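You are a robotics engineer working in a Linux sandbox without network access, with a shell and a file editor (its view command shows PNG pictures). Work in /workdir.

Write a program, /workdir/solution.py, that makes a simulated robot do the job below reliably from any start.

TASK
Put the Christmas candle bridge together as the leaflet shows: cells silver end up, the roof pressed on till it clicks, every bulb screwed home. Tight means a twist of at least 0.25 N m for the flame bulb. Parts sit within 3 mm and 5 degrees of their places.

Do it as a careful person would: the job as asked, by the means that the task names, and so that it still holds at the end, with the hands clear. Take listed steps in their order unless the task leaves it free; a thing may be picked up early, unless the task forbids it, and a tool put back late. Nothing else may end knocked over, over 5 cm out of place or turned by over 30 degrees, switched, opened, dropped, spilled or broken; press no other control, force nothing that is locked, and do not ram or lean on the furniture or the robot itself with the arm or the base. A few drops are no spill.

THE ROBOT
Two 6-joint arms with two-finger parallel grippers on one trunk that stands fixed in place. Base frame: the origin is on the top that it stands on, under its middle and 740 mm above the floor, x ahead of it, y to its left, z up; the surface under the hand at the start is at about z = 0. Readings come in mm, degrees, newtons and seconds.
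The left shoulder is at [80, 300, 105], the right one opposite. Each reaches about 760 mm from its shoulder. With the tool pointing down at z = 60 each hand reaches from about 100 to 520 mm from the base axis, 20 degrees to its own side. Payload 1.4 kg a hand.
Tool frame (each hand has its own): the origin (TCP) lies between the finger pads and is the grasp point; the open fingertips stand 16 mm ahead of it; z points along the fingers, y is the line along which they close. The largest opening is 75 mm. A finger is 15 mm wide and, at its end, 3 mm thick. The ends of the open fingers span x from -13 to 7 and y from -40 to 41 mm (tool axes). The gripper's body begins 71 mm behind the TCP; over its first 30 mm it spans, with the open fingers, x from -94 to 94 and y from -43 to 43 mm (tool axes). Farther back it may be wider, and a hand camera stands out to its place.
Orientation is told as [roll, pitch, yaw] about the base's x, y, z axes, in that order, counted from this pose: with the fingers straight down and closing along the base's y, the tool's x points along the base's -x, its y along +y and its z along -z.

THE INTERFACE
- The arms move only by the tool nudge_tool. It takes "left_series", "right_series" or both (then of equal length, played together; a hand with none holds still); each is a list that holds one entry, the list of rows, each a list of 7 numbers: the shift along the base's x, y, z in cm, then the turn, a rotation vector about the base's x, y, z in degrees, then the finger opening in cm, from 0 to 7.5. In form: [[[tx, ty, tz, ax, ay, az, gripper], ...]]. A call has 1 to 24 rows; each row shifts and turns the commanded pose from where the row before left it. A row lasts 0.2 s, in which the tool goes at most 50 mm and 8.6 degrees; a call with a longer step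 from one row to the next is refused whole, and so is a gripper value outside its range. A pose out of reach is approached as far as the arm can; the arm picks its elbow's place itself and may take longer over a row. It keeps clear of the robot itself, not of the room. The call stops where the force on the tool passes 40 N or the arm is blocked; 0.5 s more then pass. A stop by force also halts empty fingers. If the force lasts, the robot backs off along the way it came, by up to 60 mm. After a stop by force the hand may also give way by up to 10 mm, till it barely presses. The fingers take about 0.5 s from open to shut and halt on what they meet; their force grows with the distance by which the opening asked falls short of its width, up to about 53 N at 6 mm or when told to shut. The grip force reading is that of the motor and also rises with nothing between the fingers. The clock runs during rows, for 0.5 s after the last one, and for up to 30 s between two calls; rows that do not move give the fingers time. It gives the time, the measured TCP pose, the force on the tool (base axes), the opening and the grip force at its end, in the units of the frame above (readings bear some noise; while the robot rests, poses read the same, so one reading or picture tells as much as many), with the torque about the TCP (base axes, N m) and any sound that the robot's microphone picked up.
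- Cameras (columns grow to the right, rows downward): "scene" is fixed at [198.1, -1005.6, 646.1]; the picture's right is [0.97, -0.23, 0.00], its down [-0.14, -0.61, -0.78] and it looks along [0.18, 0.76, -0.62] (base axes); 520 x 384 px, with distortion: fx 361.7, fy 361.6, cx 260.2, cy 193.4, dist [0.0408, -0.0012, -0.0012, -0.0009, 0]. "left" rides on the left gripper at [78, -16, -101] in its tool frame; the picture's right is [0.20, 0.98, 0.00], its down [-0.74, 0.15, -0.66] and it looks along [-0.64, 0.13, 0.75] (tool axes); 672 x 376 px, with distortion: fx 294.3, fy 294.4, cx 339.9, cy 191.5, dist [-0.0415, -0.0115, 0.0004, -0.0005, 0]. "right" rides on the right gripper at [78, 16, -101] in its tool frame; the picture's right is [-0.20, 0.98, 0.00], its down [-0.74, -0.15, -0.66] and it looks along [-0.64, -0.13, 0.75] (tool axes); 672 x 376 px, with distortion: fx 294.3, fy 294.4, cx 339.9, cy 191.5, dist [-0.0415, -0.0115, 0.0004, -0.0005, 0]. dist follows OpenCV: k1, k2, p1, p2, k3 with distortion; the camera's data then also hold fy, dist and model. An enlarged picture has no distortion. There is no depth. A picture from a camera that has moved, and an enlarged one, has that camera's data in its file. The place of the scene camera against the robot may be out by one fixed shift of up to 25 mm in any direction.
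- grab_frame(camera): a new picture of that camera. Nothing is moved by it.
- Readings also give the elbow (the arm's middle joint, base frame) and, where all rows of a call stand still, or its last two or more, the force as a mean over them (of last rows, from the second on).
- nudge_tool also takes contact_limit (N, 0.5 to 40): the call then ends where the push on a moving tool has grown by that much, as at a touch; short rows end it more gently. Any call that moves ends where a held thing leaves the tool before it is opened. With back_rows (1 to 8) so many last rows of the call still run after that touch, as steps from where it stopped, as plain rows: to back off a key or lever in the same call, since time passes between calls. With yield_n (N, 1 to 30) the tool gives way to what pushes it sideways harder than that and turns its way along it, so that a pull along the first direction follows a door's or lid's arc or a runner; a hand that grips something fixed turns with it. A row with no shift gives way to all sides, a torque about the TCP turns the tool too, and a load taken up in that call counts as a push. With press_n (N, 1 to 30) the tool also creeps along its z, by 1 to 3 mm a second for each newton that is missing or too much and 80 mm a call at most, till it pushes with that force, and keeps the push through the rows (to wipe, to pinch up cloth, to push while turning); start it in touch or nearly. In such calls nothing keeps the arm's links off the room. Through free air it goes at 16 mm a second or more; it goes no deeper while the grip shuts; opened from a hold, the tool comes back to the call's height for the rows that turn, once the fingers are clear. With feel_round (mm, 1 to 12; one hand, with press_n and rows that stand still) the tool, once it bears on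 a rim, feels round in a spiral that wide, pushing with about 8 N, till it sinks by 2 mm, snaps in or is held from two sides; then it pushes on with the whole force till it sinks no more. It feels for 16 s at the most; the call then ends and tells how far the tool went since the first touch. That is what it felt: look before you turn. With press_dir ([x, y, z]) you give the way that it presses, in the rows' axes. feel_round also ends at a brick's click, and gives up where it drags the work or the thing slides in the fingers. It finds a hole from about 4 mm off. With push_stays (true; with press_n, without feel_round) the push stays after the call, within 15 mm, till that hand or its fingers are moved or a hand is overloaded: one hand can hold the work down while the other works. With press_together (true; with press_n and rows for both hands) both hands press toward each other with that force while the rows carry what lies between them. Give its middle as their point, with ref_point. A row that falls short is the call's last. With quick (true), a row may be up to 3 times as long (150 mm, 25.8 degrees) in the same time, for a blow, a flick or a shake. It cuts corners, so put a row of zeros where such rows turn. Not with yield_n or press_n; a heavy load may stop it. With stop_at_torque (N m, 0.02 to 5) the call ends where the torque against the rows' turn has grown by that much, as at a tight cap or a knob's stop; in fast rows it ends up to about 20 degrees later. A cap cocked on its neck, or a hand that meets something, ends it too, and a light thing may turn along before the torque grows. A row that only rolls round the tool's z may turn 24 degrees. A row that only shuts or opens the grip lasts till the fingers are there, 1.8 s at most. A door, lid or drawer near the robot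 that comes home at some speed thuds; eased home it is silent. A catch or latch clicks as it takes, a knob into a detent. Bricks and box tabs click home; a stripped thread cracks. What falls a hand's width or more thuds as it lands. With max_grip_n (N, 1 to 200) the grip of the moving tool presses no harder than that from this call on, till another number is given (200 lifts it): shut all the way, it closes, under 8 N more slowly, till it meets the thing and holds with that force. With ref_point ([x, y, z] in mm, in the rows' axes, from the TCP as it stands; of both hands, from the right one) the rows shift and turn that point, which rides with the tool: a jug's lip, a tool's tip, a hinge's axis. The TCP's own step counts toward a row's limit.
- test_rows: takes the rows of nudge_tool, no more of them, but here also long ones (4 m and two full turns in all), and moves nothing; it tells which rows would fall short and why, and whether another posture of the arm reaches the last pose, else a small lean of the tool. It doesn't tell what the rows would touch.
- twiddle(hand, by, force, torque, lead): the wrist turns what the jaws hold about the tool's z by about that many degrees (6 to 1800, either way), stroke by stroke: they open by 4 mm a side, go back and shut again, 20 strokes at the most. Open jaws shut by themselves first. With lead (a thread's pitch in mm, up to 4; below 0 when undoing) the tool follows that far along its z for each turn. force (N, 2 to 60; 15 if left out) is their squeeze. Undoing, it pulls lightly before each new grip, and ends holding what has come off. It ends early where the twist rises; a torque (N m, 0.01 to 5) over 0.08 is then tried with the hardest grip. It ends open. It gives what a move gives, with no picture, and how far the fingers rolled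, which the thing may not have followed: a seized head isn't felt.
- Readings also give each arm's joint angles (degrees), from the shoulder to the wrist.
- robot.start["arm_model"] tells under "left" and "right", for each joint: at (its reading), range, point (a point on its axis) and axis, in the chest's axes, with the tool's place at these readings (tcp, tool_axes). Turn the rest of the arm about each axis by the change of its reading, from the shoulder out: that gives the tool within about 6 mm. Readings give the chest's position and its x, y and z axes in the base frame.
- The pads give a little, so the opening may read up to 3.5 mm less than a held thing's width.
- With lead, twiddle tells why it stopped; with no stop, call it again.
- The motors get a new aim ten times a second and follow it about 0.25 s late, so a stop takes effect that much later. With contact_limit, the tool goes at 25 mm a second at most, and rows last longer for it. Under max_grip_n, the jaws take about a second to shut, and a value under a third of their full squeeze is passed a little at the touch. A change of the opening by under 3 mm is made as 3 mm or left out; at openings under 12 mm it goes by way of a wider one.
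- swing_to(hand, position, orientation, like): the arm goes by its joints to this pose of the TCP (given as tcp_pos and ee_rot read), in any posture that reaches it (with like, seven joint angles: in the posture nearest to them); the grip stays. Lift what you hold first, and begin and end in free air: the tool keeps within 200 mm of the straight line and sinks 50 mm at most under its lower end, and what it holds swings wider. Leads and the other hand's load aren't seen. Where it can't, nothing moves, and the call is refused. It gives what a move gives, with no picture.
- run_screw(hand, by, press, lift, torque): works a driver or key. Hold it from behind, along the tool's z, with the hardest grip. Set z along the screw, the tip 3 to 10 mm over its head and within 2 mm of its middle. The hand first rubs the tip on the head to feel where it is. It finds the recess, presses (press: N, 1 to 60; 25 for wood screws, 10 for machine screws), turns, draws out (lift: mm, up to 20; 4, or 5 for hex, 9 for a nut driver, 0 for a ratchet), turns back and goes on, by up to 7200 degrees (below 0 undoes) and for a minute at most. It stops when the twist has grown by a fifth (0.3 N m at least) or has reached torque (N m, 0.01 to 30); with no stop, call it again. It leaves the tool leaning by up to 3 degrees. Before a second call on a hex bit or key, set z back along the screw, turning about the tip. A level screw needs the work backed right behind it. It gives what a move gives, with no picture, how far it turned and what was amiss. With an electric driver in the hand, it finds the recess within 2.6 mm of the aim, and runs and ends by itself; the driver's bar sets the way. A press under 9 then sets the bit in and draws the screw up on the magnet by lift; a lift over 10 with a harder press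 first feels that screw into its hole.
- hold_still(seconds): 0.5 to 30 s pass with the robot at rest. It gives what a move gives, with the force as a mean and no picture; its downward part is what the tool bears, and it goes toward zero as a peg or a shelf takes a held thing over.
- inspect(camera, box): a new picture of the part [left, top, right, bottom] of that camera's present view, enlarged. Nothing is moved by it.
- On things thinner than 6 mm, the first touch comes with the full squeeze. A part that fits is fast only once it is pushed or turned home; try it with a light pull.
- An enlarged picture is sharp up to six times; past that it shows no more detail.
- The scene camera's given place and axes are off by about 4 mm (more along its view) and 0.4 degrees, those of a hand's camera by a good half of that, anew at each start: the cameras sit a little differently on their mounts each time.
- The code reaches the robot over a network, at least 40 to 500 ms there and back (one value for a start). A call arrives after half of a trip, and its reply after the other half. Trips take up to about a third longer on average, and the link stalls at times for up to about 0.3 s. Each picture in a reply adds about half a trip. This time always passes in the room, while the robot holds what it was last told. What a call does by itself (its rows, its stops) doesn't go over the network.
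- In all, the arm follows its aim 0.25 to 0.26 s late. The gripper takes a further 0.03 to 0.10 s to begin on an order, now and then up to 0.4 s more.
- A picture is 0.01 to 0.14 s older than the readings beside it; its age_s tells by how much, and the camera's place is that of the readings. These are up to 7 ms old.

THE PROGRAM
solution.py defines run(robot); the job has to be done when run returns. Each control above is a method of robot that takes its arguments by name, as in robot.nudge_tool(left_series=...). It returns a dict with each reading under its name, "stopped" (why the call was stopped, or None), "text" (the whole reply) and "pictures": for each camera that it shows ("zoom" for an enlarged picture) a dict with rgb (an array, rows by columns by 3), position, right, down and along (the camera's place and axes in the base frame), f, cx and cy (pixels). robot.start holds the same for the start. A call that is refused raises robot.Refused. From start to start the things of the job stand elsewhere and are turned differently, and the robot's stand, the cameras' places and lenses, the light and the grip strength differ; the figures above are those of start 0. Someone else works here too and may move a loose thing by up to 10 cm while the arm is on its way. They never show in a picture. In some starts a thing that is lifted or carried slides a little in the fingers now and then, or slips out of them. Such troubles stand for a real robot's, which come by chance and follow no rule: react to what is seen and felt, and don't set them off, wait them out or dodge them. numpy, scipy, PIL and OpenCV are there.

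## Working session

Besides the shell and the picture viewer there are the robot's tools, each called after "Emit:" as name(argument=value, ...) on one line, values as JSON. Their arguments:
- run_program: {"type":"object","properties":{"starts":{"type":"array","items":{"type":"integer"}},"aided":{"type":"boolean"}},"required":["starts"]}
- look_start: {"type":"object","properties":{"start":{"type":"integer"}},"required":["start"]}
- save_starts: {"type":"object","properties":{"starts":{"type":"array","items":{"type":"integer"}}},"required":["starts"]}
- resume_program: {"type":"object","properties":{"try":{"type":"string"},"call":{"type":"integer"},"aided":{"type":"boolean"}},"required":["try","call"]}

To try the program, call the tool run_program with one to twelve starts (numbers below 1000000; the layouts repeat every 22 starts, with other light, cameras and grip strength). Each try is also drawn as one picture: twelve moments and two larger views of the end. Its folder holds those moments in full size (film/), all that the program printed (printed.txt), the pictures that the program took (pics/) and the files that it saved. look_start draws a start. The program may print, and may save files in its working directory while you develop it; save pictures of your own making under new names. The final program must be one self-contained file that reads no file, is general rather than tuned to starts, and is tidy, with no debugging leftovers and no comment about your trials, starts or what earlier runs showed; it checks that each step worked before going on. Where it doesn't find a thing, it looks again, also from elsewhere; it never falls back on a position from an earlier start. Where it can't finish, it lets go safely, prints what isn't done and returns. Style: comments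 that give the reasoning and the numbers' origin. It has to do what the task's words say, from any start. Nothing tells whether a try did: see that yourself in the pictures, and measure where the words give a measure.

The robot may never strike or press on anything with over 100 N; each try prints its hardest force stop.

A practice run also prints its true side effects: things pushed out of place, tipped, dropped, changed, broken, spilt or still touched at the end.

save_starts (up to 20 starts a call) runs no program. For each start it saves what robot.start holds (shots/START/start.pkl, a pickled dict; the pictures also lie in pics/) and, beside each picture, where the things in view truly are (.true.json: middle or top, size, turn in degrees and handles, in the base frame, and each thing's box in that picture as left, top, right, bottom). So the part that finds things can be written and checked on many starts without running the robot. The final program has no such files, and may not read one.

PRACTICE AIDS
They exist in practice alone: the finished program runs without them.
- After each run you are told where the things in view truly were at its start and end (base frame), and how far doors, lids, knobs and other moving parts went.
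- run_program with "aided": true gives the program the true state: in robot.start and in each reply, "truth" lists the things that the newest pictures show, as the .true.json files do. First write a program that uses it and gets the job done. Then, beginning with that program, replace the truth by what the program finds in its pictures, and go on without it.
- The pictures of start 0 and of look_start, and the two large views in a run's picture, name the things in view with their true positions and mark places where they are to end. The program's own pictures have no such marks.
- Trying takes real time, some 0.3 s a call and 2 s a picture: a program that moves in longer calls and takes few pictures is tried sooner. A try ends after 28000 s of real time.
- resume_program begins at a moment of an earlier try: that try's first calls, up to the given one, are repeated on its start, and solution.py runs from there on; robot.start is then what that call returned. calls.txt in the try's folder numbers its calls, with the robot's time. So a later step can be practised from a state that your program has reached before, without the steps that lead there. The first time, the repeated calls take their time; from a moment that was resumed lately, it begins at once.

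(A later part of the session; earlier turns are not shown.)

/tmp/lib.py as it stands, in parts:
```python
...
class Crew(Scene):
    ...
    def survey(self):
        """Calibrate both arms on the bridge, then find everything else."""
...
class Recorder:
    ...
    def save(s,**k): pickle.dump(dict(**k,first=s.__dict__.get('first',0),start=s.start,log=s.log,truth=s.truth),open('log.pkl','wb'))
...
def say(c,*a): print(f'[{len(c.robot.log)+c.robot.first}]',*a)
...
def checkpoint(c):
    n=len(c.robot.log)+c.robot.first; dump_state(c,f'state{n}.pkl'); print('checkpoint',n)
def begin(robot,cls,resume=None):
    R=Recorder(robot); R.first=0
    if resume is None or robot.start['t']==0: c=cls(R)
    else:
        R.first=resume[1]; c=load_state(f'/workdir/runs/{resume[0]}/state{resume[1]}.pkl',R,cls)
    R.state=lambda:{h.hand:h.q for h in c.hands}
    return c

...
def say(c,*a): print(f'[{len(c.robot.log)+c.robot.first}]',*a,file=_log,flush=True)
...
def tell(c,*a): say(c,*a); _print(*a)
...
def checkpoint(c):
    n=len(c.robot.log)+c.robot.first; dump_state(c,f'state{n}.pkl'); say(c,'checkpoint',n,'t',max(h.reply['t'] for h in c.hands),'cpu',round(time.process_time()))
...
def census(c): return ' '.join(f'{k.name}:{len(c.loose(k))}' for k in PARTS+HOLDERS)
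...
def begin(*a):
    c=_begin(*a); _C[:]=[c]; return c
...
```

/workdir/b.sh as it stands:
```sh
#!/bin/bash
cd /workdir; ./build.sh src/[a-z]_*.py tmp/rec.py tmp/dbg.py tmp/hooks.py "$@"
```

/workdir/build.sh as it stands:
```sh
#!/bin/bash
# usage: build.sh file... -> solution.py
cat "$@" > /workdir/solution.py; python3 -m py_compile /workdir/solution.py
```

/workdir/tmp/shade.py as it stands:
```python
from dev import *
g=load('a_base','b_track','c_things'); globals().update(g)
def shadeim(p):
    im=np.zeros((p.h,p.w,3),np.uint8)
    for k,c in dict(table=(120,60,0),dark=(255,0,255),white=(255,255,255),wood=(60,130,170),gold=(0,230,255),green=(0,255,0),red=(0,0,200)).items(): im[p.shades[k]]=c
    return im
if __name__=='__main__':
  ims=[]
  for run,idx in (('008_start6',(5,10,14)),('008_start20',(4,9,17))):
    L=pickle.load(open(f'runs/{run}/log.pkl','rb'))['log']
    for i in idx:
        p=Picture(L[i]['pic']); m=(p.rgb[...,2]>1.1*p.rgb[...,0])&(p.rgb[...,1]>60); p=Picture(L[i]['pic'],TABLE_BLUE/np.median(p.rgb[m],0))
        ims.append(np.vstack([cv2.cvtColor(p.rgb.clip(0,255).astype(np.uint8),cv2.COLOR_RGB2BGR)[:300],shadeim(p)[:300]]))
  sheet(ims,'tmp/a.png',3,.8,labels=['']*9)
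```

```bash
cd /workdir; cat truth.py; ls shots/1 shots/1/pics; head -c 900 shots/1/pics/000_scene.true.json; cat tmp/top.py | head -40
```

```text
import json,glob,sys
for s in range(0,24):
    T={}
    for f in glob.glob(f'shots/{s}/pics/*.true.json'):
        for t in json.load(open(f))['things']:
            T[(t['name'],tuple(t['centre']))]=t
    print('---',s)
    for n in sorted(set(k[0] for k in T)):
        print('  ',n,' '.join(f"({t['centre'][0]:.0f},{t['centre'][1]:.0f},{t['centre'][2]:.0f}"+(f" t{t['tilt']} y{t['yaw']:.0f})" if t['tilt'] else ')') for k,t in T.items() if k[0]==n))
shots/1:
pics
start.pkl

shots/1/pics:
000_left.json
000_left.png
000_left.true.json
000_right.json
000_right.png
000_right.true.json
000_scene.json
000_scene.png
000_scene.true.json
{"time_s": 0.0, "things": [{"name": "drip dish", "centre": [255.0, 120.0, 6.0], "size": [42.0, 40.0, 12.0], "yaw": -81.0, "tilt": 0, "foot_top_z": [0.0, 12.0], "box": [105, 204, 121, 219]}, {"name": "candle sleeve", "centre": [361.0, -95.0, 22.0], "size": [22.0, 22.0, 62.0], "yaw": -130.0, "tilt": 68, "foot_top_z": [0.0, 44.0], "box": [187, 176, 205, 193]}, {"name": "drip dish", "centre": [131.0, 151.0, 6.0], "size": [42.0, 40.0, 12.0], "yaw": -84.0, "tilt": 0, "foot_top_z": [0.0, 12.0], "box": [82, 246, 99, 262]}, {"name": "candle sleeve", "centre": [359.0, 220.0, 31.0], "size": [22.0, 22.0, 62.0], "yaw": -7.0, "tilt": 0, "foot_top_z": [0.0, 62.0], "box": [77, 162, 93, 177]}, {"name": "drip dish", "centre": [579.0, -99.0, 6.0], "size": [42.0, 40.0, 12.0], "yaw": 53.0, "tilt": 0, "foot_top_z": [0.0, 12.0], "box": [204, 114, 218, 127]}, {"name": "candle sleeve", "centre": [315.0, 115.0, 3from rs import *
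def top(c,centre,half,px=300,label=''):
    im=np.full((px,px,3),235,np.uint8); k=px/2/half
    f=lambda X:np.c_[px/2-(X[:,1]-centre[1])*k,px/2-(X[:,0]-centre[0])*k]
    col={'red':(60,60,200),'white':(255,255,255),'dark':(60,60,60),'wood':(120,170,210),'yellow':(0,200,255),'green':(60,160,60)}
    L=[(apply(c.where(t),s.corners),s) for t in c.things+[c.leaflet] for s in t.kind.pieces if isinstance(s,Solid)]
    for X,s in sorted(L,key=lambda a:a[0][:,2].max()*(a[0][:,2].max()<200)):
        h=cv2.convexHull(np.round(f(X)*8).astype(np.int32)); cv2.fillConvexPoly(im,h,col.get(s.colour,(170,170,170)),cv2.LINE_AA,3); cv2.polylines(im,[h],True,(0,0,0),1,cv2.LINE_AA,3)
    for h in c.hands: cv2.line(im,tuple(f(h.foot[None])[0].astype(int).tolist()),tuple(f((np.r_[centre,0]+unit(h.foot*(1,1,0)-np.r_[centre,0])*half*.6)[None])[0].astype(int).tolist()),(255,0,0),1)
    cv2.putText(im,label,(3,14),0,.5,(0,0,0)); return im
if __name__=='__main__':
    ims=[]
    for s,X in [(5,(380,-680)),(1,(430,-660)),(4,(342,-535)),(4,(341,-708)),(9,(480,-630)),(20,(690,-400)),(20,(699,-594)),(0,(351,-591)),(11,(402,-590)),(2,(343,-387))]:
        c=load_state(f'states/s{s}.pkl',Dummy(0),Planner); ims.append(top(c,X,110))
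    sheet(ims,'tmp/a.png',5,1,labels='5 1 4 4 9 20 20 0 11 2'.split())
```

```bash
cd /workdir; cat tmp/rec.py tmp/dbg.py tmp/hooks.py; cat tmp/body4.py
```

```text
# ---- development only: records every call with its reply
import pickle, time, traceback
class Recorder:
    def __init__(s, robot): s.robot=robot; s.start=robot.start; s.Refused=robot.Refused; s.log=[]; s.truth={}; s.take(robot.start)
    def take(s,r):
        for t in r.get('truth',[]): s.truth[t['name'],tuple(t['centre'])]=t
    def __getattr__(s,name):
        def f(**k):
            r=getattr(s.robot,name)(**k); s.take(r); s.log.append((name,k,{**{a:b for a,b in r.items() if a!='truth'},'pictures':{c:{a:b for a,b in p.items() if a!='rgb'} for c,p in r.get('pictures',{}).items()}},s.state() if r.get('pictures') else None)); return r
        return f
    def state(s): return None
    def save(s,**k): pickle.dump(dict(**k,first=s.__dict__.get('first',0),start=s.start,log=s.log,truth=s.truth),open('log.pkl','wb'))
class _P(pickle.Pickler):
    def persistent_id(s,o):
        if isinstance(o,Kind): return ('kind',o.name)
        if isinstance(o,Recorder) or type(o).__name__=='Dummy': return ('robot',)
        if isinstance(o,type) and globals().get(o.__name__) is o: return ('class',o.__name__)
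        if 'Hold' in globals() and isinstance(o,Hold): return ('hold',)+[(k.name,i) for k in HOLDS for i,h in enumerate(HOLDS[k]) if h is o][0]
        if 'Goal' in globals() and isinstance(o,Goal): return ('goal',o.name)
def dump_state(c,path):
    album,c.album=c.album,[]; shots=c.__dict__.pop('shots',None); per,c.perches=c.perches,{h:p[:1500].astype(np.float32) for h,p in c.perches.items()}
    with open(path,'wb') as f: _P(f).dump(c)
    c.album=album; c.perches=per
    if shots: c.shots=shots
def load_state(path,robot,cls=None):
    kinds={k.name:k for k in PARTS+HOLDERS+(BRIDGE,LEAFLET)}
    class U(pickle.Unpickler):
        def persistent_load(s,p):
            return {'kind':lambda:kinds[p[1]],'robot':lambda:robot,'class':lambda:globals()[p[1]],'hold':lambda:HOLDS[kinds[p[1]]][p[2]],'goal':lambda:[g for g in GOALS if g.name==p[1]][0]}[p[0]]()
    c=U(open(path,'rb')).load()
    if cls: c.__class__=cls
    c.perches={h:p.astype(float) for h,p in c.perches.items()}
    return c

# ---- development only
def _draw(c,pic,things,k=1.0):
    im=cv2.resize(cv2.cvtColor(pic.rgb.clip(0,255).astype(np.uint8),cv2.COLOR_RGB2BGR),None,fx=k,fy=k)
    for t in things:
        X,uv,n,o=edge_points(pic,t.kind.pieces,c.where(t),c.others(pic,t),8)
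        for p in uv: cv2.circle(im,tuple(np.round(((p+.5)*k-.5)*8).astype(int).tolist()),10,(0,255,0) if t is not c.bridge else (255,255,0),-1,cv2.LINE_AA,shift=3)
    return im
def snapshot(c,pic,things,name):
    cv2.imwrite(f'd{len(c.robot.log)+c.robot.first:04d}_{name}.jpg',_draw(c,pic,things))
def f2(v,n=2): return np.round(np.asarray(v,float),n).tolist()
def say(c,*a): print(f'[{len(c.robot.log)+c.robot.first}]',*a)
def status(h): return f"F{f2(h.reading('ft_force'),1)} M{f2(h.reading('ft_torque'))} gap {h.reading('finger_gap')} gf {h.reading('finger_force')} stop {h.reply['stopped']} "+' '.join(f'{k}={v}' for k,v in h.reply.items() if 'sound' in k or 'heard' in k)
def checkpoint(c):
    n=len(c.robot.log)+c.robot.first; dump_state(c,f'state{n}.pkl'); print('checkpoint',n)
def begin(robot,cls,resume=None):
    R=Recorder(robot); R.first=0
    if resume is None or robot.start['t']==0: c=cls(R)
    else:
        R.first=resume[1]; c=load_state(f'/workdir/runs/{resume[0]}/state{resume[1]}.pkl',R,cls)
    R.state=lambda:{h.hand:h.q for h in c.hands}
    return c

# ---- development only: logging by wrapping; everything goes to dev.txt, important lines to the print
_log=open('dev.txt','w')
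def say(c,*a): print(f'[{len(c.robot.log)+c.robot.first}]',*a,file=_log,flush=True)
_print=print
def tell(c,*a): say(c,*a); _print(*a)
def print(*a,**k): _print(*a,**k) if k else _print('PRINT',*a,file=_log,flush=True)
def checkpoint(c):
    n=len(c.robot.log)+c.robot.first; dump_state(c,f'state{n}.pkl'); say(c,'checkpoint',n,'t',max(h.reply['t'] for h in c.hands),'cpu',round(time.process_time()))
def wrap_(cls,name,after=None,before=None):
    f=getattr(cls,name)
    def g(self,*a,**k):
        if before: before(self,*a,**k)
        r=f(self,*a,**k)
        if after: after(self,r,*a,**k)
        return r
    setattr(cls,name,g)
_C=[]
def extras(r): return {k:v for k,v in r.items() if not k.startswith(('left_','right_','chest','text','pictures','truth','stopped','arm_model','stops so far')) and k!='t' and 'joints allow' not in k}
def status(h): return f"F{f2(h.reading('ft_force'),1)} M{f2(h.reading('ft_torque'))} gap {h.reading('finger_gap')} gf {h.reading('finger_force')} {h.reply['stopped'] or ''} {extras(h.reply) or ''}"
def off_(c,hand,goal):
    M=c.offset(hand,goal); return f"{f2(M[:3,3]-goal.depth*EZ,1)} tilt {f2(np.degrees(M[:2,2]),1)}"
def lean_of(G): return round(math.degrees(math.atan2(-G[2,0],-G[2,2])))
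def g6(a,b): return f2(gap(a,b)*[1,1,1,57.3,57.3,57.3],1)
def _enl(c,pic,*a,**k): c.pic=pic
wrap_(Crew,'enlarged',_enl)
def _fit(c,fit,pic,thing,*a,**k): c.__dict__.setdefault('fits',{})[thing.kind.name]=f'{fit.hits}/{fit.total}'
wrap_(Scene,'fit',_fit)
def _sight(c,r,hand,goal):
    say(c,'  sight',off_(c,hand,goal),c.fits[hand.load.kind.name],c.fits['bridge'],'' if r else 'NOT FOUND'); snapshot(c,c.pic,[hand.load,c.bridge],'sight')
wrap_(Fitter,'sight',_sight)
def _w0(c,hand,pic): c.g1=hand.load.grip
def _w(c,r,hand,pic):
    d=gap(c.g1,hand.load.grip)
    if norm(d[:3])>2.5 or norm(d[3:])>4*DEG: say(c,'  SLID',g6(c.g1,hand.load.grip))
wrap_(Handler,'watch',_w,_w0)
def _goal(c,hand,goal): c.goal=goal; say(c,'thread',goal.name,'lean',lean_of(inv(hand.load.grip)))
wrap_(Fitter,'thread',None,_goal)
def _press(h,r,force,*k):
    c=_C[0]; say(c,'  press',force,k or '',round(r,1),off_(c,h,c.goal) if h.load and getattr(c,'goal',None) else '',status(h))
wrap_(Hand,'press',_press)
def _take0(c,hand,t,hold,P,G): c.goal=None; say(c,'take',t.kind.name,hand.hand,f2(t.T[:3,3],0),'tilt',round(angle(t.T[:3,2],EZ)/DEG),'lean',lean_of(inv(P)@G),'w',hold.width); c.g0=inv(G)@P
def _take(c,r,hand,t,*a): say(c,'  taken',g6(c.g0,t.grip),c.fits[t.kind.name],status(hand)); snapshot(c,c.pic,[t],'held')
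wrap_(Handler,'take',_take,_take0)
wrap_(Handler,'lay',None,lambda c,h,T:(setattr(c,'goal',None),say(c,'lay',f2(T[:3,3],0))))
wrap_(Planner,'choose',lambda c,r,things,goal,**k:say(c,'choose',goal.name,len(things),'cost',round(r[0][0],1),'stations' if r[1] else ''))
wrap_(Planner,'strokes',lambda c,r,*a:say(c,'strokes',r[0].hand,'lean',5*r[1],'stroke',round(r[3]/DEG)))
wrap_(Hand,'twist',lambda h,r,X,turn:say(_C[0],'  twist',round(turn/DEG),status(h)))
def _peer(c,r,hand,t):
    if not r: say(c,'  peer failed',c.fits.get(t.kind.name)); snapshot(c,c.pic,[t],'peerfail')
wrap_(Handler,'peer',_peer)
def _ex(c,M,hand,goal,hs):
    say(c,'  examine',goal.name,c.fits.get(goal.kind.name),c.fits['bridge'],'NONE' if M is None else f'{f2(M[:3,3],1)} {f2(np.degrees(M[:2,2]),1)}','bridge',f2(gap(c.site,c.bridge.T)[[0,1,5]]*[1,1,57.3],1)); snapshot(c,c.pic,[c.parts[goal],c.bridge],'done')
wrap_(Fitter,'examine',_ex)
def _stop(h,aims):
    if h.reply['stopped'] or extras(h.reply): say(_C[0],'  !!',h.hand,status(h)[:400])
wrap_(Hand,'note',None,_stop)
def _fol(h,r,Q,speed=45,still=2,**k):
    d=gap(h.forward(Q[-1]),h.forward(h.q))
    if still and (norm(d[:3])>4.5 or norm(d[3:])>2*DEG): say(_C[0],'  astray',f2(d*[1,1,1,57,57,57],1),status(h))
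wrap_(Hand,'follow',_fol)
def _tj(h,r,dq):
    c=_C[0]
    if h.load and getattr(c,'goal',None) and not dq[2]: say(c,'  swing',off_(c,h,c.goal),status(h))
wrap_(Hand,'turn_joints',_tj)
def census(c): return ' '.join(f'{k.name}:{len(c.loose(k))}' for k in PARTS+HOLDERS)
wrap_(Crew,'search',lambda c,r,*a,**k:say(c,'searched',census(c)),lambda c,*a,**k:say(c,'search',a,k))
def _att(c,goal): say(c,'==',goal.name); checkpoint(c); c.robot.save()
wrap_(Job,'attempt',None,_att)
_ti=Trouble.__init__
def _tr(s,*a):
    _ti(s,*a)
    if _C: say(_C[0],'TROUBLE',*a,[f.name for f in traceback.extract_stack()[-6:-1] if f.name!='g'])
Trouble.__init__=_tr
_begin=begin
def begin(*a):
    c=_begin(*a); _C[:]=[c]; return c
_dump=dump_state
def dump_state(c,path): c.__dict__.pop('pic',None); _dump(c,path)
exec(open('/workdir/tmp/body3.py').read().split("# free space")[0])
im=[]
for z in (5,20,35,50,70,100,130,160):
    m=np.zeros((760,560),np.uint8)
    Y=Xo[:,:nb].reshape(-1,3); rr=np.tile(balls[:,3],len(Xo)); s=np.abs(Y[:,2]-z)<rr
    Y=Y.copy(); Y[:,1]=np.abs(Y[:,1]+300*(Y[:,1]<0)-300*(Y[:,1]>0))*np.where(np.abs(Y[:,1])<300,1,-1)
    for (x,y,zz),q in zip(Y[s],rr[s]): cv2.circle(m,(int(2*(x+80)),int(380-2*y)),int(2*math.sqrt(q*q-(zz-z)**2)),255,-1)
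    m=cv2.cvtColor(m,cv2.COLOR_GRAY2BGR)
    cv2.circle(m,(280,380),100,(0,0,255),1); cv2.rectangle(m,(200,380-212),(360,380+212),(0,255,0),1); cv2.rectangle(m,(176,380-256),(384,380+256),(0,200,255),1); cv2.circle(m,(280,380),144,(0,200,255),1); cv2.putText(m,str(z),(10,30),0,1,(0,155,255),2)
    im.append(m)
cv2.imwrite('/tmp/sheet.png',cv2.resize(np.vstack([np.hstack(im[:4]),np.hstack(im[4:])]),None,fx=.6,fy=.6,interpolation=cv2.INTER_AREA))
D2=[(np.degrees(b[0]).round(),b[2]) for b in bad]; print(len(bad)); print(D['out'][3][1][:500])
```

```bash
cd /workdir; cat src/g_scene.py; cat tmp/rs.py | head -60; df -h . | tail -1; nproc
```

```text
# ---------------------------------------------------------------- keeping track of what is where

class Scene:
    """The things on the table, kept up to date from the hands' pictures."""
    CELL_SIZE = 6.0  # of the floor map

    def __init__(self, robot):
        self.robot, self.belief = robot, Belief()
        self.hands = [Hand(robot, name, self.belief) for name in HANDS]
        self.gains = {name: balance(data) for name, data in robot.start["pictures"].items()}
        self.things, self.bridge, self.leaflet, self.site = [], None, None, None

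    def loose(self, kind):
        """The things of this kind that wait on the table and were seen often enough to be sure of, best seen first."""
        return sorted((t for t in self.things if t.kind is kind and t.sightings >= 3 and t.place is None and not t.holder),
                      key=lambda t: -t.sightings)

    def placed(self):
        return [t for t in self.things if t.place is not None]

    def where(self, thing):
        if thing.holder:
            return thing.holder.tool() @ thing.grip
        return thing.T if thing.place is None else self.bridge.T @ thing.place

    def forget(self, thing):
        if thing in self.things:
            self.things.remove(thing)
        self.belief.remove(thing)

    def picture(self, hand, data, opening=None):
        pic = Picture(data, self.gains[hand.hand])
        hand.note_picture(pic)
        return hand.lens(pic, opening)

    def others(self, pic, thing):
        """What may hide part of the thing."""
        eye, found = pic.T[:3, 3], []
        ray = apply(self.where(thing), thing.kind.centre) - eye
        there = [(t.kind, self.where(t)) for t in self.things + [self.leaflet] * bool(self.leaflet) if t is not thing]
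        for kind, T in there + [(LINK, pose(X)) for hand in self.hands for X in arm_balls(*hand.links(hand.q)[1:])[0]]:
            to = apply(T, kind.centre) - eye
            if norm(to - ray * np.clip(to @ ray / (ray @ ray), 0, 1)) < kind.radius + thing.kind.radius:
                found.append((kind.pieces, T))
        return found

    def fit(self, pic, thing, S, begin=None, pieces=None, widest=16):
        """Fit the thing's edges, searching as far as the covariance S lets its corners stray."""
        T, kind = self.where(thing), thing.kind
        scale = pic.scale(T[:3, 3])
        stray = math.sqrt(np.trace(S[:3, :3]) / 2 + np.trace(S[3:, 3:]) * kind.radius ** 2 / 3) * min(scale, 5.0)
        reach = min(max(2 + 2 * stray, 3) if begin is None else max(0.13 * kind.radius * min(scale, 5.0), 4), widest)
        reaches = np.geomspace(reach, 2, 2 + int(reach / 4.5)).round().astype(int)
        pieces = pieces or (kind.close if pic.enlarged else kind.pieces)
        return fit_edges([(pic, self.others(pic, thing))], pieces, T, S, reaches, begin)

    def colours(self, pic, thing, T):
        """Of the pixels where its body should show at T: the shares in its own colour and in the table's, and their number."""
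        mask = cv2.erode(pic.paint(pic.blank(), thing.kind.body, T), np.ones((3, 3), np.uint8))
        v, u = np.nonzero(mask & (pic.covered == 0))
        step = 1 + len(u) // 150
        v, u = v[::step], u[::step]
        rays, depth = pic.rays(np.c_[u, v]), np.full((2, len(u)), np.inf)
        for pieces, S in [(thing.kind.pieces, T), *self.others(pic, thing)]:
            for s in pieces:
                if isinstance(s, Solid):
                    row = int(S is not T or s not in thing.kind.body)
                    depth[row] = np.minimum(depth[row], s.entry(apply(inv(S), pic.T[:3, 3]), rays @ S[:3, :3]))
        v, u = v[depth[0] < depth[1]], u[depth[0] < depth[1]]
        if len(u) == 0:
            return 0.0, 0.0, 0
        return pic.shades[thing.kind.shade][v, u].mean(), pic.shades["table"][v, u].mean(), len(u) * step

    def track(self, hand, pic, thing, begin=None):
        """Look for a thing where it should be. True if it is there, False if it is not, None if the picture cannot tell."""
        H, S = self.belief.seen_from(hand, thing)
        fit = self.fit(pic, thing, S, begin)
        own, table, count = self.colours(pic, thing, fit.T)
        step = gap(thing.T, fit.T)
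        if fit.hits >= 10 and fit.share > 0.55 and own > 0.35 and step @ np.linalg.solve(S, step) < 40:
            self.belief.absorb(H, S, step, fit.info)
            pic.T = hand.eye()
            thing.sightings, thing.misses = thing.sightings + 1, 0
            self.snap(thing)
            return True
        own, table, count = self.colours(pic, thing, thing.T)
        return False if count > 40 and (table > 0.5 or own < 0.2) else None

    def snap(self, thing):
        """Once a thing's height and tilt are plain, and they are those of a rest, it is taken to rest exactly so."""
        doubt = self.belief.doubt(thing)
        if not 0.3 ** 2 < doubt[2, 2] < 1.6 ** 2 or thing.sightings < 3:
            return
        for rest, _ in thing.kind.rests:
            up = thing.T[:3, :3] @ rest[2, :3]
            centre = apply(thing.T, thing.kind.centre)
            T = turned(thing.T, rotvec(turn_between(up, EZ)), centre)
            drop = T[2, 3] - rest[2, 3]
            if angle(up, EZ) < 5 * DEG and abs(drop) < 2.6:
                self.belief.pin(None, thing, shifted(T, -drop * EZ), spread((300, 300, 0.25), (0.3, 0.3, 60)))

    def add(self, kind, T):
        thing = Thing(kind, T)
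        self.belief.add(thing, first_doubt(kind, T))
        self.things.append(thing)
        return thing

    def on_the_table(self, pic, X):
        """Whether a thing could stand at X and be seen there."""
        eye, p, M = pic.T[:3, 3], apply(inv(self.site), X), inv(self.leaflet.T)
        return ((TABLE[0] < p[:2]).all() and (p[:2] < TABLE[1]).all() and norm(X - eye) < 750 and norm(X[:2]) > 60
                and not any((np.abs(X - hand.base[:3, 3])[:2] < (42, 108)).all() for hand in self.hands)
                and not LEAFLET.pieces[0].hides(apply(M, eye), apply(M, X[None]))[0])

    def explained(self, pic, missed=(), colours=None):
        """The pixels on known things, or on their pieces of these colours."""
        mask = pic.blank()
        for thing in self.things:
            if thing not in missed:
                pic.paint(mask, [s for s in thing.kind.pieces if not colours or s.colour in colours], self.where(thing))
        return pic.grown(mask, 2) > 0

    def discover(self, hand, pic, missed):
        """Find things in the holders' seats, and in the patches of colour that no known thing explains."""
        for thing in [t for t in self.things if t.kind.seats and t not in missed]:
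            for kind, at in thing.kind.seats:
                T = thing.T @ pose(at)
                if (not any(norm(self.where(t)[:3, 3] - T[:3, 3]) < 15 for t in self.things if t.kind is kind and t not in missed)
                        and self.colours(pic, Thing(kind, T), T)[0] > 0.3):
                    self.admit(hand, pic, [(kind, T)], missed)
        paper = pic.paint(pic.blank(), LEAFLET.pieces, self.leaflet.T) > 0
        for shade, kinds, alike in (("wood", HOLDERS, ("wood", "yellow")), ("dark", [ROOF], None), ("green", [CELL], ("green",)),
                                    ("white", [SLEEVE], ("white", "silver", "slate", None)),
                                    ("gold", [DISH, BULB], ("yellow",)), ("warm", [DISH, BULB], ("wood", "yellow"))):
            patches = pic.shades[shade] & ~self.explained(pic, missed, alike) & (pic.covered == 0)
            votes = np.where(patches, 1, np.where(self.explained(pic, missed) | (pic.covered > 0), -0.2, -1)).astype(np.float32)
            _, _, stats, centres = cv2.connectedComponentsWithStats(patches.astype(np.uint8) if shade == "green" else pic.grown(pic.grown(patches & ~paper, -1), 1))
            for (_, _, w, h, area), uv in zip(stats[1:], centres[1:]):
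                X = pic.on_level(uv, 15)
                fitting = [k for k in kinds if 0.2 < area / pic.scale(X) ** 2 / k.face < (6 if k in PARTS else 2.2)]
                if fitting and self.on_the_table(pic, X):
                    matches = [(score, k, T) for k in fitting for T, score in match_outline(pic, k, votes, uv, max(w, h) / 2)]
                    self.admit(hand, pic, [m[1:] for m in sorted(matches, key=lambda m: -m[0])[:3] if m[0] > 0.45], missed)

    def admit(self, hand, pic, matches, missed):
        """Take the match whose edges bear it out best for a new thing; it replaces one that was not found there."""
        things, best, best_score = self.things, None, 0
        self.things = [t for t in things if t not in missed]
        for kind, T in matches:
            if pic.shows(pic.project(apply(T, kind.inside))).mean() > 0.85:
                trial = Thing(kind, T)
                fit = self.fit(pic, trial, first_doubt(kind, T), T)
                own, _, count = self.colours(pic, trial, fit.T)
                pure = own > (0.45 if kind is CELL else 0.62)  # a cell is so slim that its surroundings bleed into it
                score = fit.hits - 0.6 * fit.total
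                if fit.hits >= 12 and fit.share > 0.68 and score > best_score and pure and count > 8 and abs(fit.T[2, 3] - T[2, 3]) < 22:
                    best, best_score = (kind, T, fit.T), score
        self.things = things
        if best:
            kind, T, fitted = best
            for old in [t for t in missed if t in things and t.kind.shade == kind.shade]:
                if norm(apply(old.T, old.kind.centre) - apply(fitted, kind.centre)) < 0.8 * max(kind.radius, old.kind.radius):
                    self.forget(old)
            thing = self.add(kind, T)
            if not self.track(hand, pic, thing, fitted):
                self.forget(thing)

    def track_bridge(self, hand, pic):
        if pic.shows(pic.project(apply(self.bridge.T, STEPS))).sum() < 2 and pic.shades["red"].mean() < 0.04:
            return None
        seen = self.track(hand, pic, self.bridge)
        if not seen and not pic.enlarged:
            T, score = find_bridge(pic)
            if score > 0.5:
                seen = self.track(hand, pic, self.bridge, T)
            if score > 0.5 and not seen:  # it may have been pushed
                sure = self.belief.P.copy()
                self.belief.loosen(self.bridge, first_doubt(BRIDGE, T))
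                seen = self.track(hand, pic, self.bridge, T)
                if not seen:
                    self.belief.P = sure
        return seen

    def study(self, hand, pic):
        """Take in a picture. Returns the things that it shows."""
        seen = [self.bridge] if self.track_bridge(hand, pic) else []
        if self.leaflet is None:
            return seen
        missed = []
        for thing in sorted(self.things, key=lambda t: -t.sightings):
            centre = apply(thing.T, thing.kind.centre)
            if thing is self.bridge or thing.holder or thing.place is not None or norm(centre - pic.T[:3, 3]) > 750:
                continue
            if not pic.shows(pic.project(apply(thing.T, thing.kind.inside))).any():
                continue
            found = self.track(hand, pic, thing)
            (seen if found else missed).append(thing)
            thing.misses += found is False
        if not pic.enlarged:
            before = set(self.things)
            self.discover(hand, pic, missed)
            seen += [t for t in self.things if t not in before]
        for thing in missed:
            if thing.misses > (thing.sightings > 2):
                self.forget(thing)
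        # Where two entries have run together, the smaller or less seen one was the other thing, or a part of it.
        for thing in seen:
            X = apply(thing.T, thing.kind.inside)
            for other in self.things:
                seated = thing.T[2, 2] > 0.9 and any(kind is thing.kind for kind, _ in other.kind.seats)
                size = round(other.kind.radius / thing.kind.radius - 1)
                if other is not thing and not seated and (size, other.sightings) >= (0, thing.sightings * (size == 0)):
                    Y = apply(inv(self.where(other)), X)
                    if norm(Y[0]) < 2 * other.kind.radius + 60 and (other.kind.pieces[0].distance(Y) < 0).mean() > 0.33:
                        self.forget(thing)
                        break
        return [t for t in seen if t in self.things]

    def find_leaflet(self, pics):
        """Lay the pictures on the table's plane; the leaflet's front edge is where the table gives way to paper."""
        xs, ys = (np.arange(lo, hi, self.CELL_SIZE) for lo, hi in TABLE.T)
        X = apply(self.site, np.stack(np.meshgrid(xs, ys, [0.0], indexing="ij"), -1)[:, :, 0])
        table, paper = np.zeros((2, len(xs), len(ys)))
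        for pic in pics:
            uv = pic.project(X)
            ok = pic.shows(uv) & (np.linalg.norm(X - pic.T[:3, 3], axis=-1) < 750)
            u, v = np.round(uv[ok]).astype(int).T
            table[ok] += pic.shades["table"][v, u]
            paper[ok] += pic.shades["white"][v, u]
        votes = np.clip(paper, 0, 1) - np.clip(table, 0, 2)
        best, best_score = None, -9e9
        x, y = np.meshgrid(np.arange(-12, 13) * self.CELL_SIZE, np.arange(-44, 45) * self.CELL_SIZE, indexing="ij")
        for yaw in np.arange(-14, 15, 2) * DEG:
            ahead, aside = x * math.cos(yaw) + y * math.sin(yaw), np.abs(y * math.cos(yaw) - x * math.sin(yaw))
            stencil = 1.5 * ((0 < ahead) & (ahead < 30) & (aside < 212)) - 0.5 * ((np.abs(ahead) < 30) & (aside < 250))
            _, score, _, (j, i) = cv2.minMaxLoc(cv2.filter2D(votes, -1, stencil, borderType=cv2.BORDER_CONSTANT))
            if score > best_score:
                best, best_score = self.site @ on_table(xs[i], ys[j], yaw), score
        self.leaflet = Thing(LEAFLET, best)


def first_doubt(kind, T):
    """How far a match may be off. Parts may stand on something or lean against it; round ones need no roll."""
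    if kind not in PARTS:
        return spread((60, 60, 0.05), (0.02, 0.02, 10))
    tilt = 3 if T[2, 2] > 0.9 else 14
    return spread((40, 40, 7 if kind is SLEEVE else 4), 0) + spread(0, (tilt, tilt, 10 if kind is ROOF else 0.01), T[:3, :3])


def find_bridge(pic):
    """The bridge's pose from one picture alone, and its score."""
    red = pic.shades["red"]
    # Bare table speaks against the bridge; anything else may be an arm in front of it.
    votes = np.where(red, 1, np.where(pic.shades["table"], -1, -0.3)).astype(np.float32) * (pic.covered == 0)
    _, _, stats, centres = cv2.connectedComponentsWithStats(pic.grown(red, 1))
    found = [(None, 0.0)]
    for k in 1 + np.argsort(-stats[1:, cv2.CC_STAT_AREA])[:2]:
        X = pic.on_level(centres[k], 30)
        if norm(X[:2]) < 900 and stats[k, cv2.CC_STAT_AREA] > 0.12 * BRIDGE.face * pic.scale(X) ** 2:
            found += match_outline(pic, BRIDGE, votes, centres[k], 60 * pic.scale(X))
    return max(found, key=lambda f: f[1])
# replays the pictures of a recorded survey
from dev import *
g=load(*ALL); globals().update(g)
from dry import Dummy
from shade import shadeim
def replay(run,upto=999,verbose=False):
    D=loadlog(run); R=Dummy(0); R.start=D['start']; c=Crew(R); H={h.hand:h for h in c.hands}; n=0; first={h:0 for h in H}; c.shots=[]
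    for name,k,r,Q in D['log']:
        if name=='nudge_tool':
            for h in c.hands:
                if h.hand+'_series' in k: h.reply=r
        if name!='grab_frame' or k['camera']=='scene': continue
        h=H[k['camera']]; d=r['pictures'][h.hand]
        for o in c.hands: c.belief.arrive(o,Q[o.hand])
        c.shots.append((h,h.q,d,h.reply))
        if c.bridge is None:
            c.gains[h.hand]=balance(d); pic=c.picture(h,d); T,sc=find_bridge(pic)
            if sc>.45:
                c.bridge=c.add(BRIDGE,T)
                if c.track(h,pic,c.bridge,T): c.site=c.bridge.T
                else: c.forget(c.bridge); c.bridge=None
            continue
        R.grab_frame=lambda camera:r; seen=c.look(h); n+=1
        if verbose: print(n,h.hand,[t.kind.name for t in seen])
        first[h.hand]+=1
        if first[h.hand]==2: c.measure_fingers(h)
        if n==D.get('phase1',14):
            c.site=c.bridge.T; c.review()
        if n>=upto: break
    return c,D
def show(c,idx,shade=False,cols=3,scale=.66):
    ims=[]
    for i in idx:
        h,q,d,h.reply=c.shots[i]; c.belief.arrive(h,q); p=c.picture(h,d); ims+=[draw(g,c,p)]+[shadeim(p)]*shade
    sheet(ims,'tmp/a.png',cols,scale,labels=[str(i) for i in idx for _ in range(1+shade)])
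if __name__=='__main__':
    c,D=replay(sys.argv[1],14,True); print(c.gains); show(c,[0,1,3,5,7,8,10,12],True,4,.5)
def crops(c,X,n=6,size=60,shade=True):
    X=np.array(X,float); L=[]
    for i,(h,q,d,r) in enumerate(c.shots):
        h.reply=r; c.belief.arrive(h,q); p=h.lens(); uv=p.project(X)
        if p.shows(uv,25) and apply(inv(p.T),X)[2]>0: L.append((norm(X-p.T[:3,3]),i))
    ims=[]
    for dist,i in sorted(L)[:n]:
        h,q,d,h.reply=c.shots[i]; c.belief.arrive(h,q); p=c.picture(h,d); c.track_bridge(h,p); u,v=p.project(X); w=size*p.scale(X); k=100/w
        M=np.array([[k,0,100-k*u],[0,k,100-k*v]]); a=cv2.warpAffine(draw(g,c,p,3),M@np.diag([1/3,1/3,1]),(200,200)); cv2.putText(a,f'{i} d{dist:.0f}',(2,12),0,.4,(255,255,255))
        ims.append(np.vstack([a,cv2.warpAffine(shadeim(p),M,(200,200),flags=cv2.INTER_NEAREST)]) if shade else a)
    while len(ims)<n: ims.append(np.zeros((200*(1+shade),200,3),np.uint8))
    return np.hstack(ims)
def compare(c,D):
    names={'candle sleeve':SLEEVE,'drip dish':DISH,'flame bulb':BULB,'green cell':CELL,'cottage roof':ROOF}; P=[]
    for (n,x),t in D['truth'].items():
        if n not in names: continue
        k=names[n]; m=sorted([(norm(apply(u.T,k.centre)-x),u) for u in c.things if u.kind is k],key=lambda a:a[0])
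        if m and m[0][0]<35: P.append((np.array(x),apply(m[0][1].T,k.centre),m[0][1],t))
        else: print('  MISSING',n,x,t['tilt'])
    A=np.array([p[0] for p in P]); B=np.array([p[1] for p in P]); R=Rotation.align_vectors((A-A.mean(0))*(1,1,0),(B-B.mean(0))*(1,1,0))[0].as_matrix()
    R=rot(EZ*yaw_of(R)); E=(B-B.mean(0)*(1,1,0))@R.T+A.mean(0)*(1,1,0)-A
    print('  median err',np.median(np.linalg.norm(E,axis=1)).round(1),'unconfirmed',[(t.kind.name,t.sightings) for t in c.things if t.sightings<3],'extra',[(t.kind.name,t.sightings,t.T[:3,3].round()) for t in c.things if t.kind in PARTS and not any(t is p[2] for p in P)])
    for e,p in zip(E,P):
/dev/vda        252G  7.9G   74G  10% /
2
```

```bash
cd /workdir; cat > tmp/surv.py <<'EOF'

def run(robot):
    c=begin(robot,Job,None)
    try:
        c.survey(); checkpoint(c); tell(c,census(c),'calls',len(c.robot.log))
    except Exception: traceback.print_exc(); say(c,traceback.format_exc())
    c.robot.save()
EOF
./b.sh tmp/surv.py
```

```text
(no output)
```

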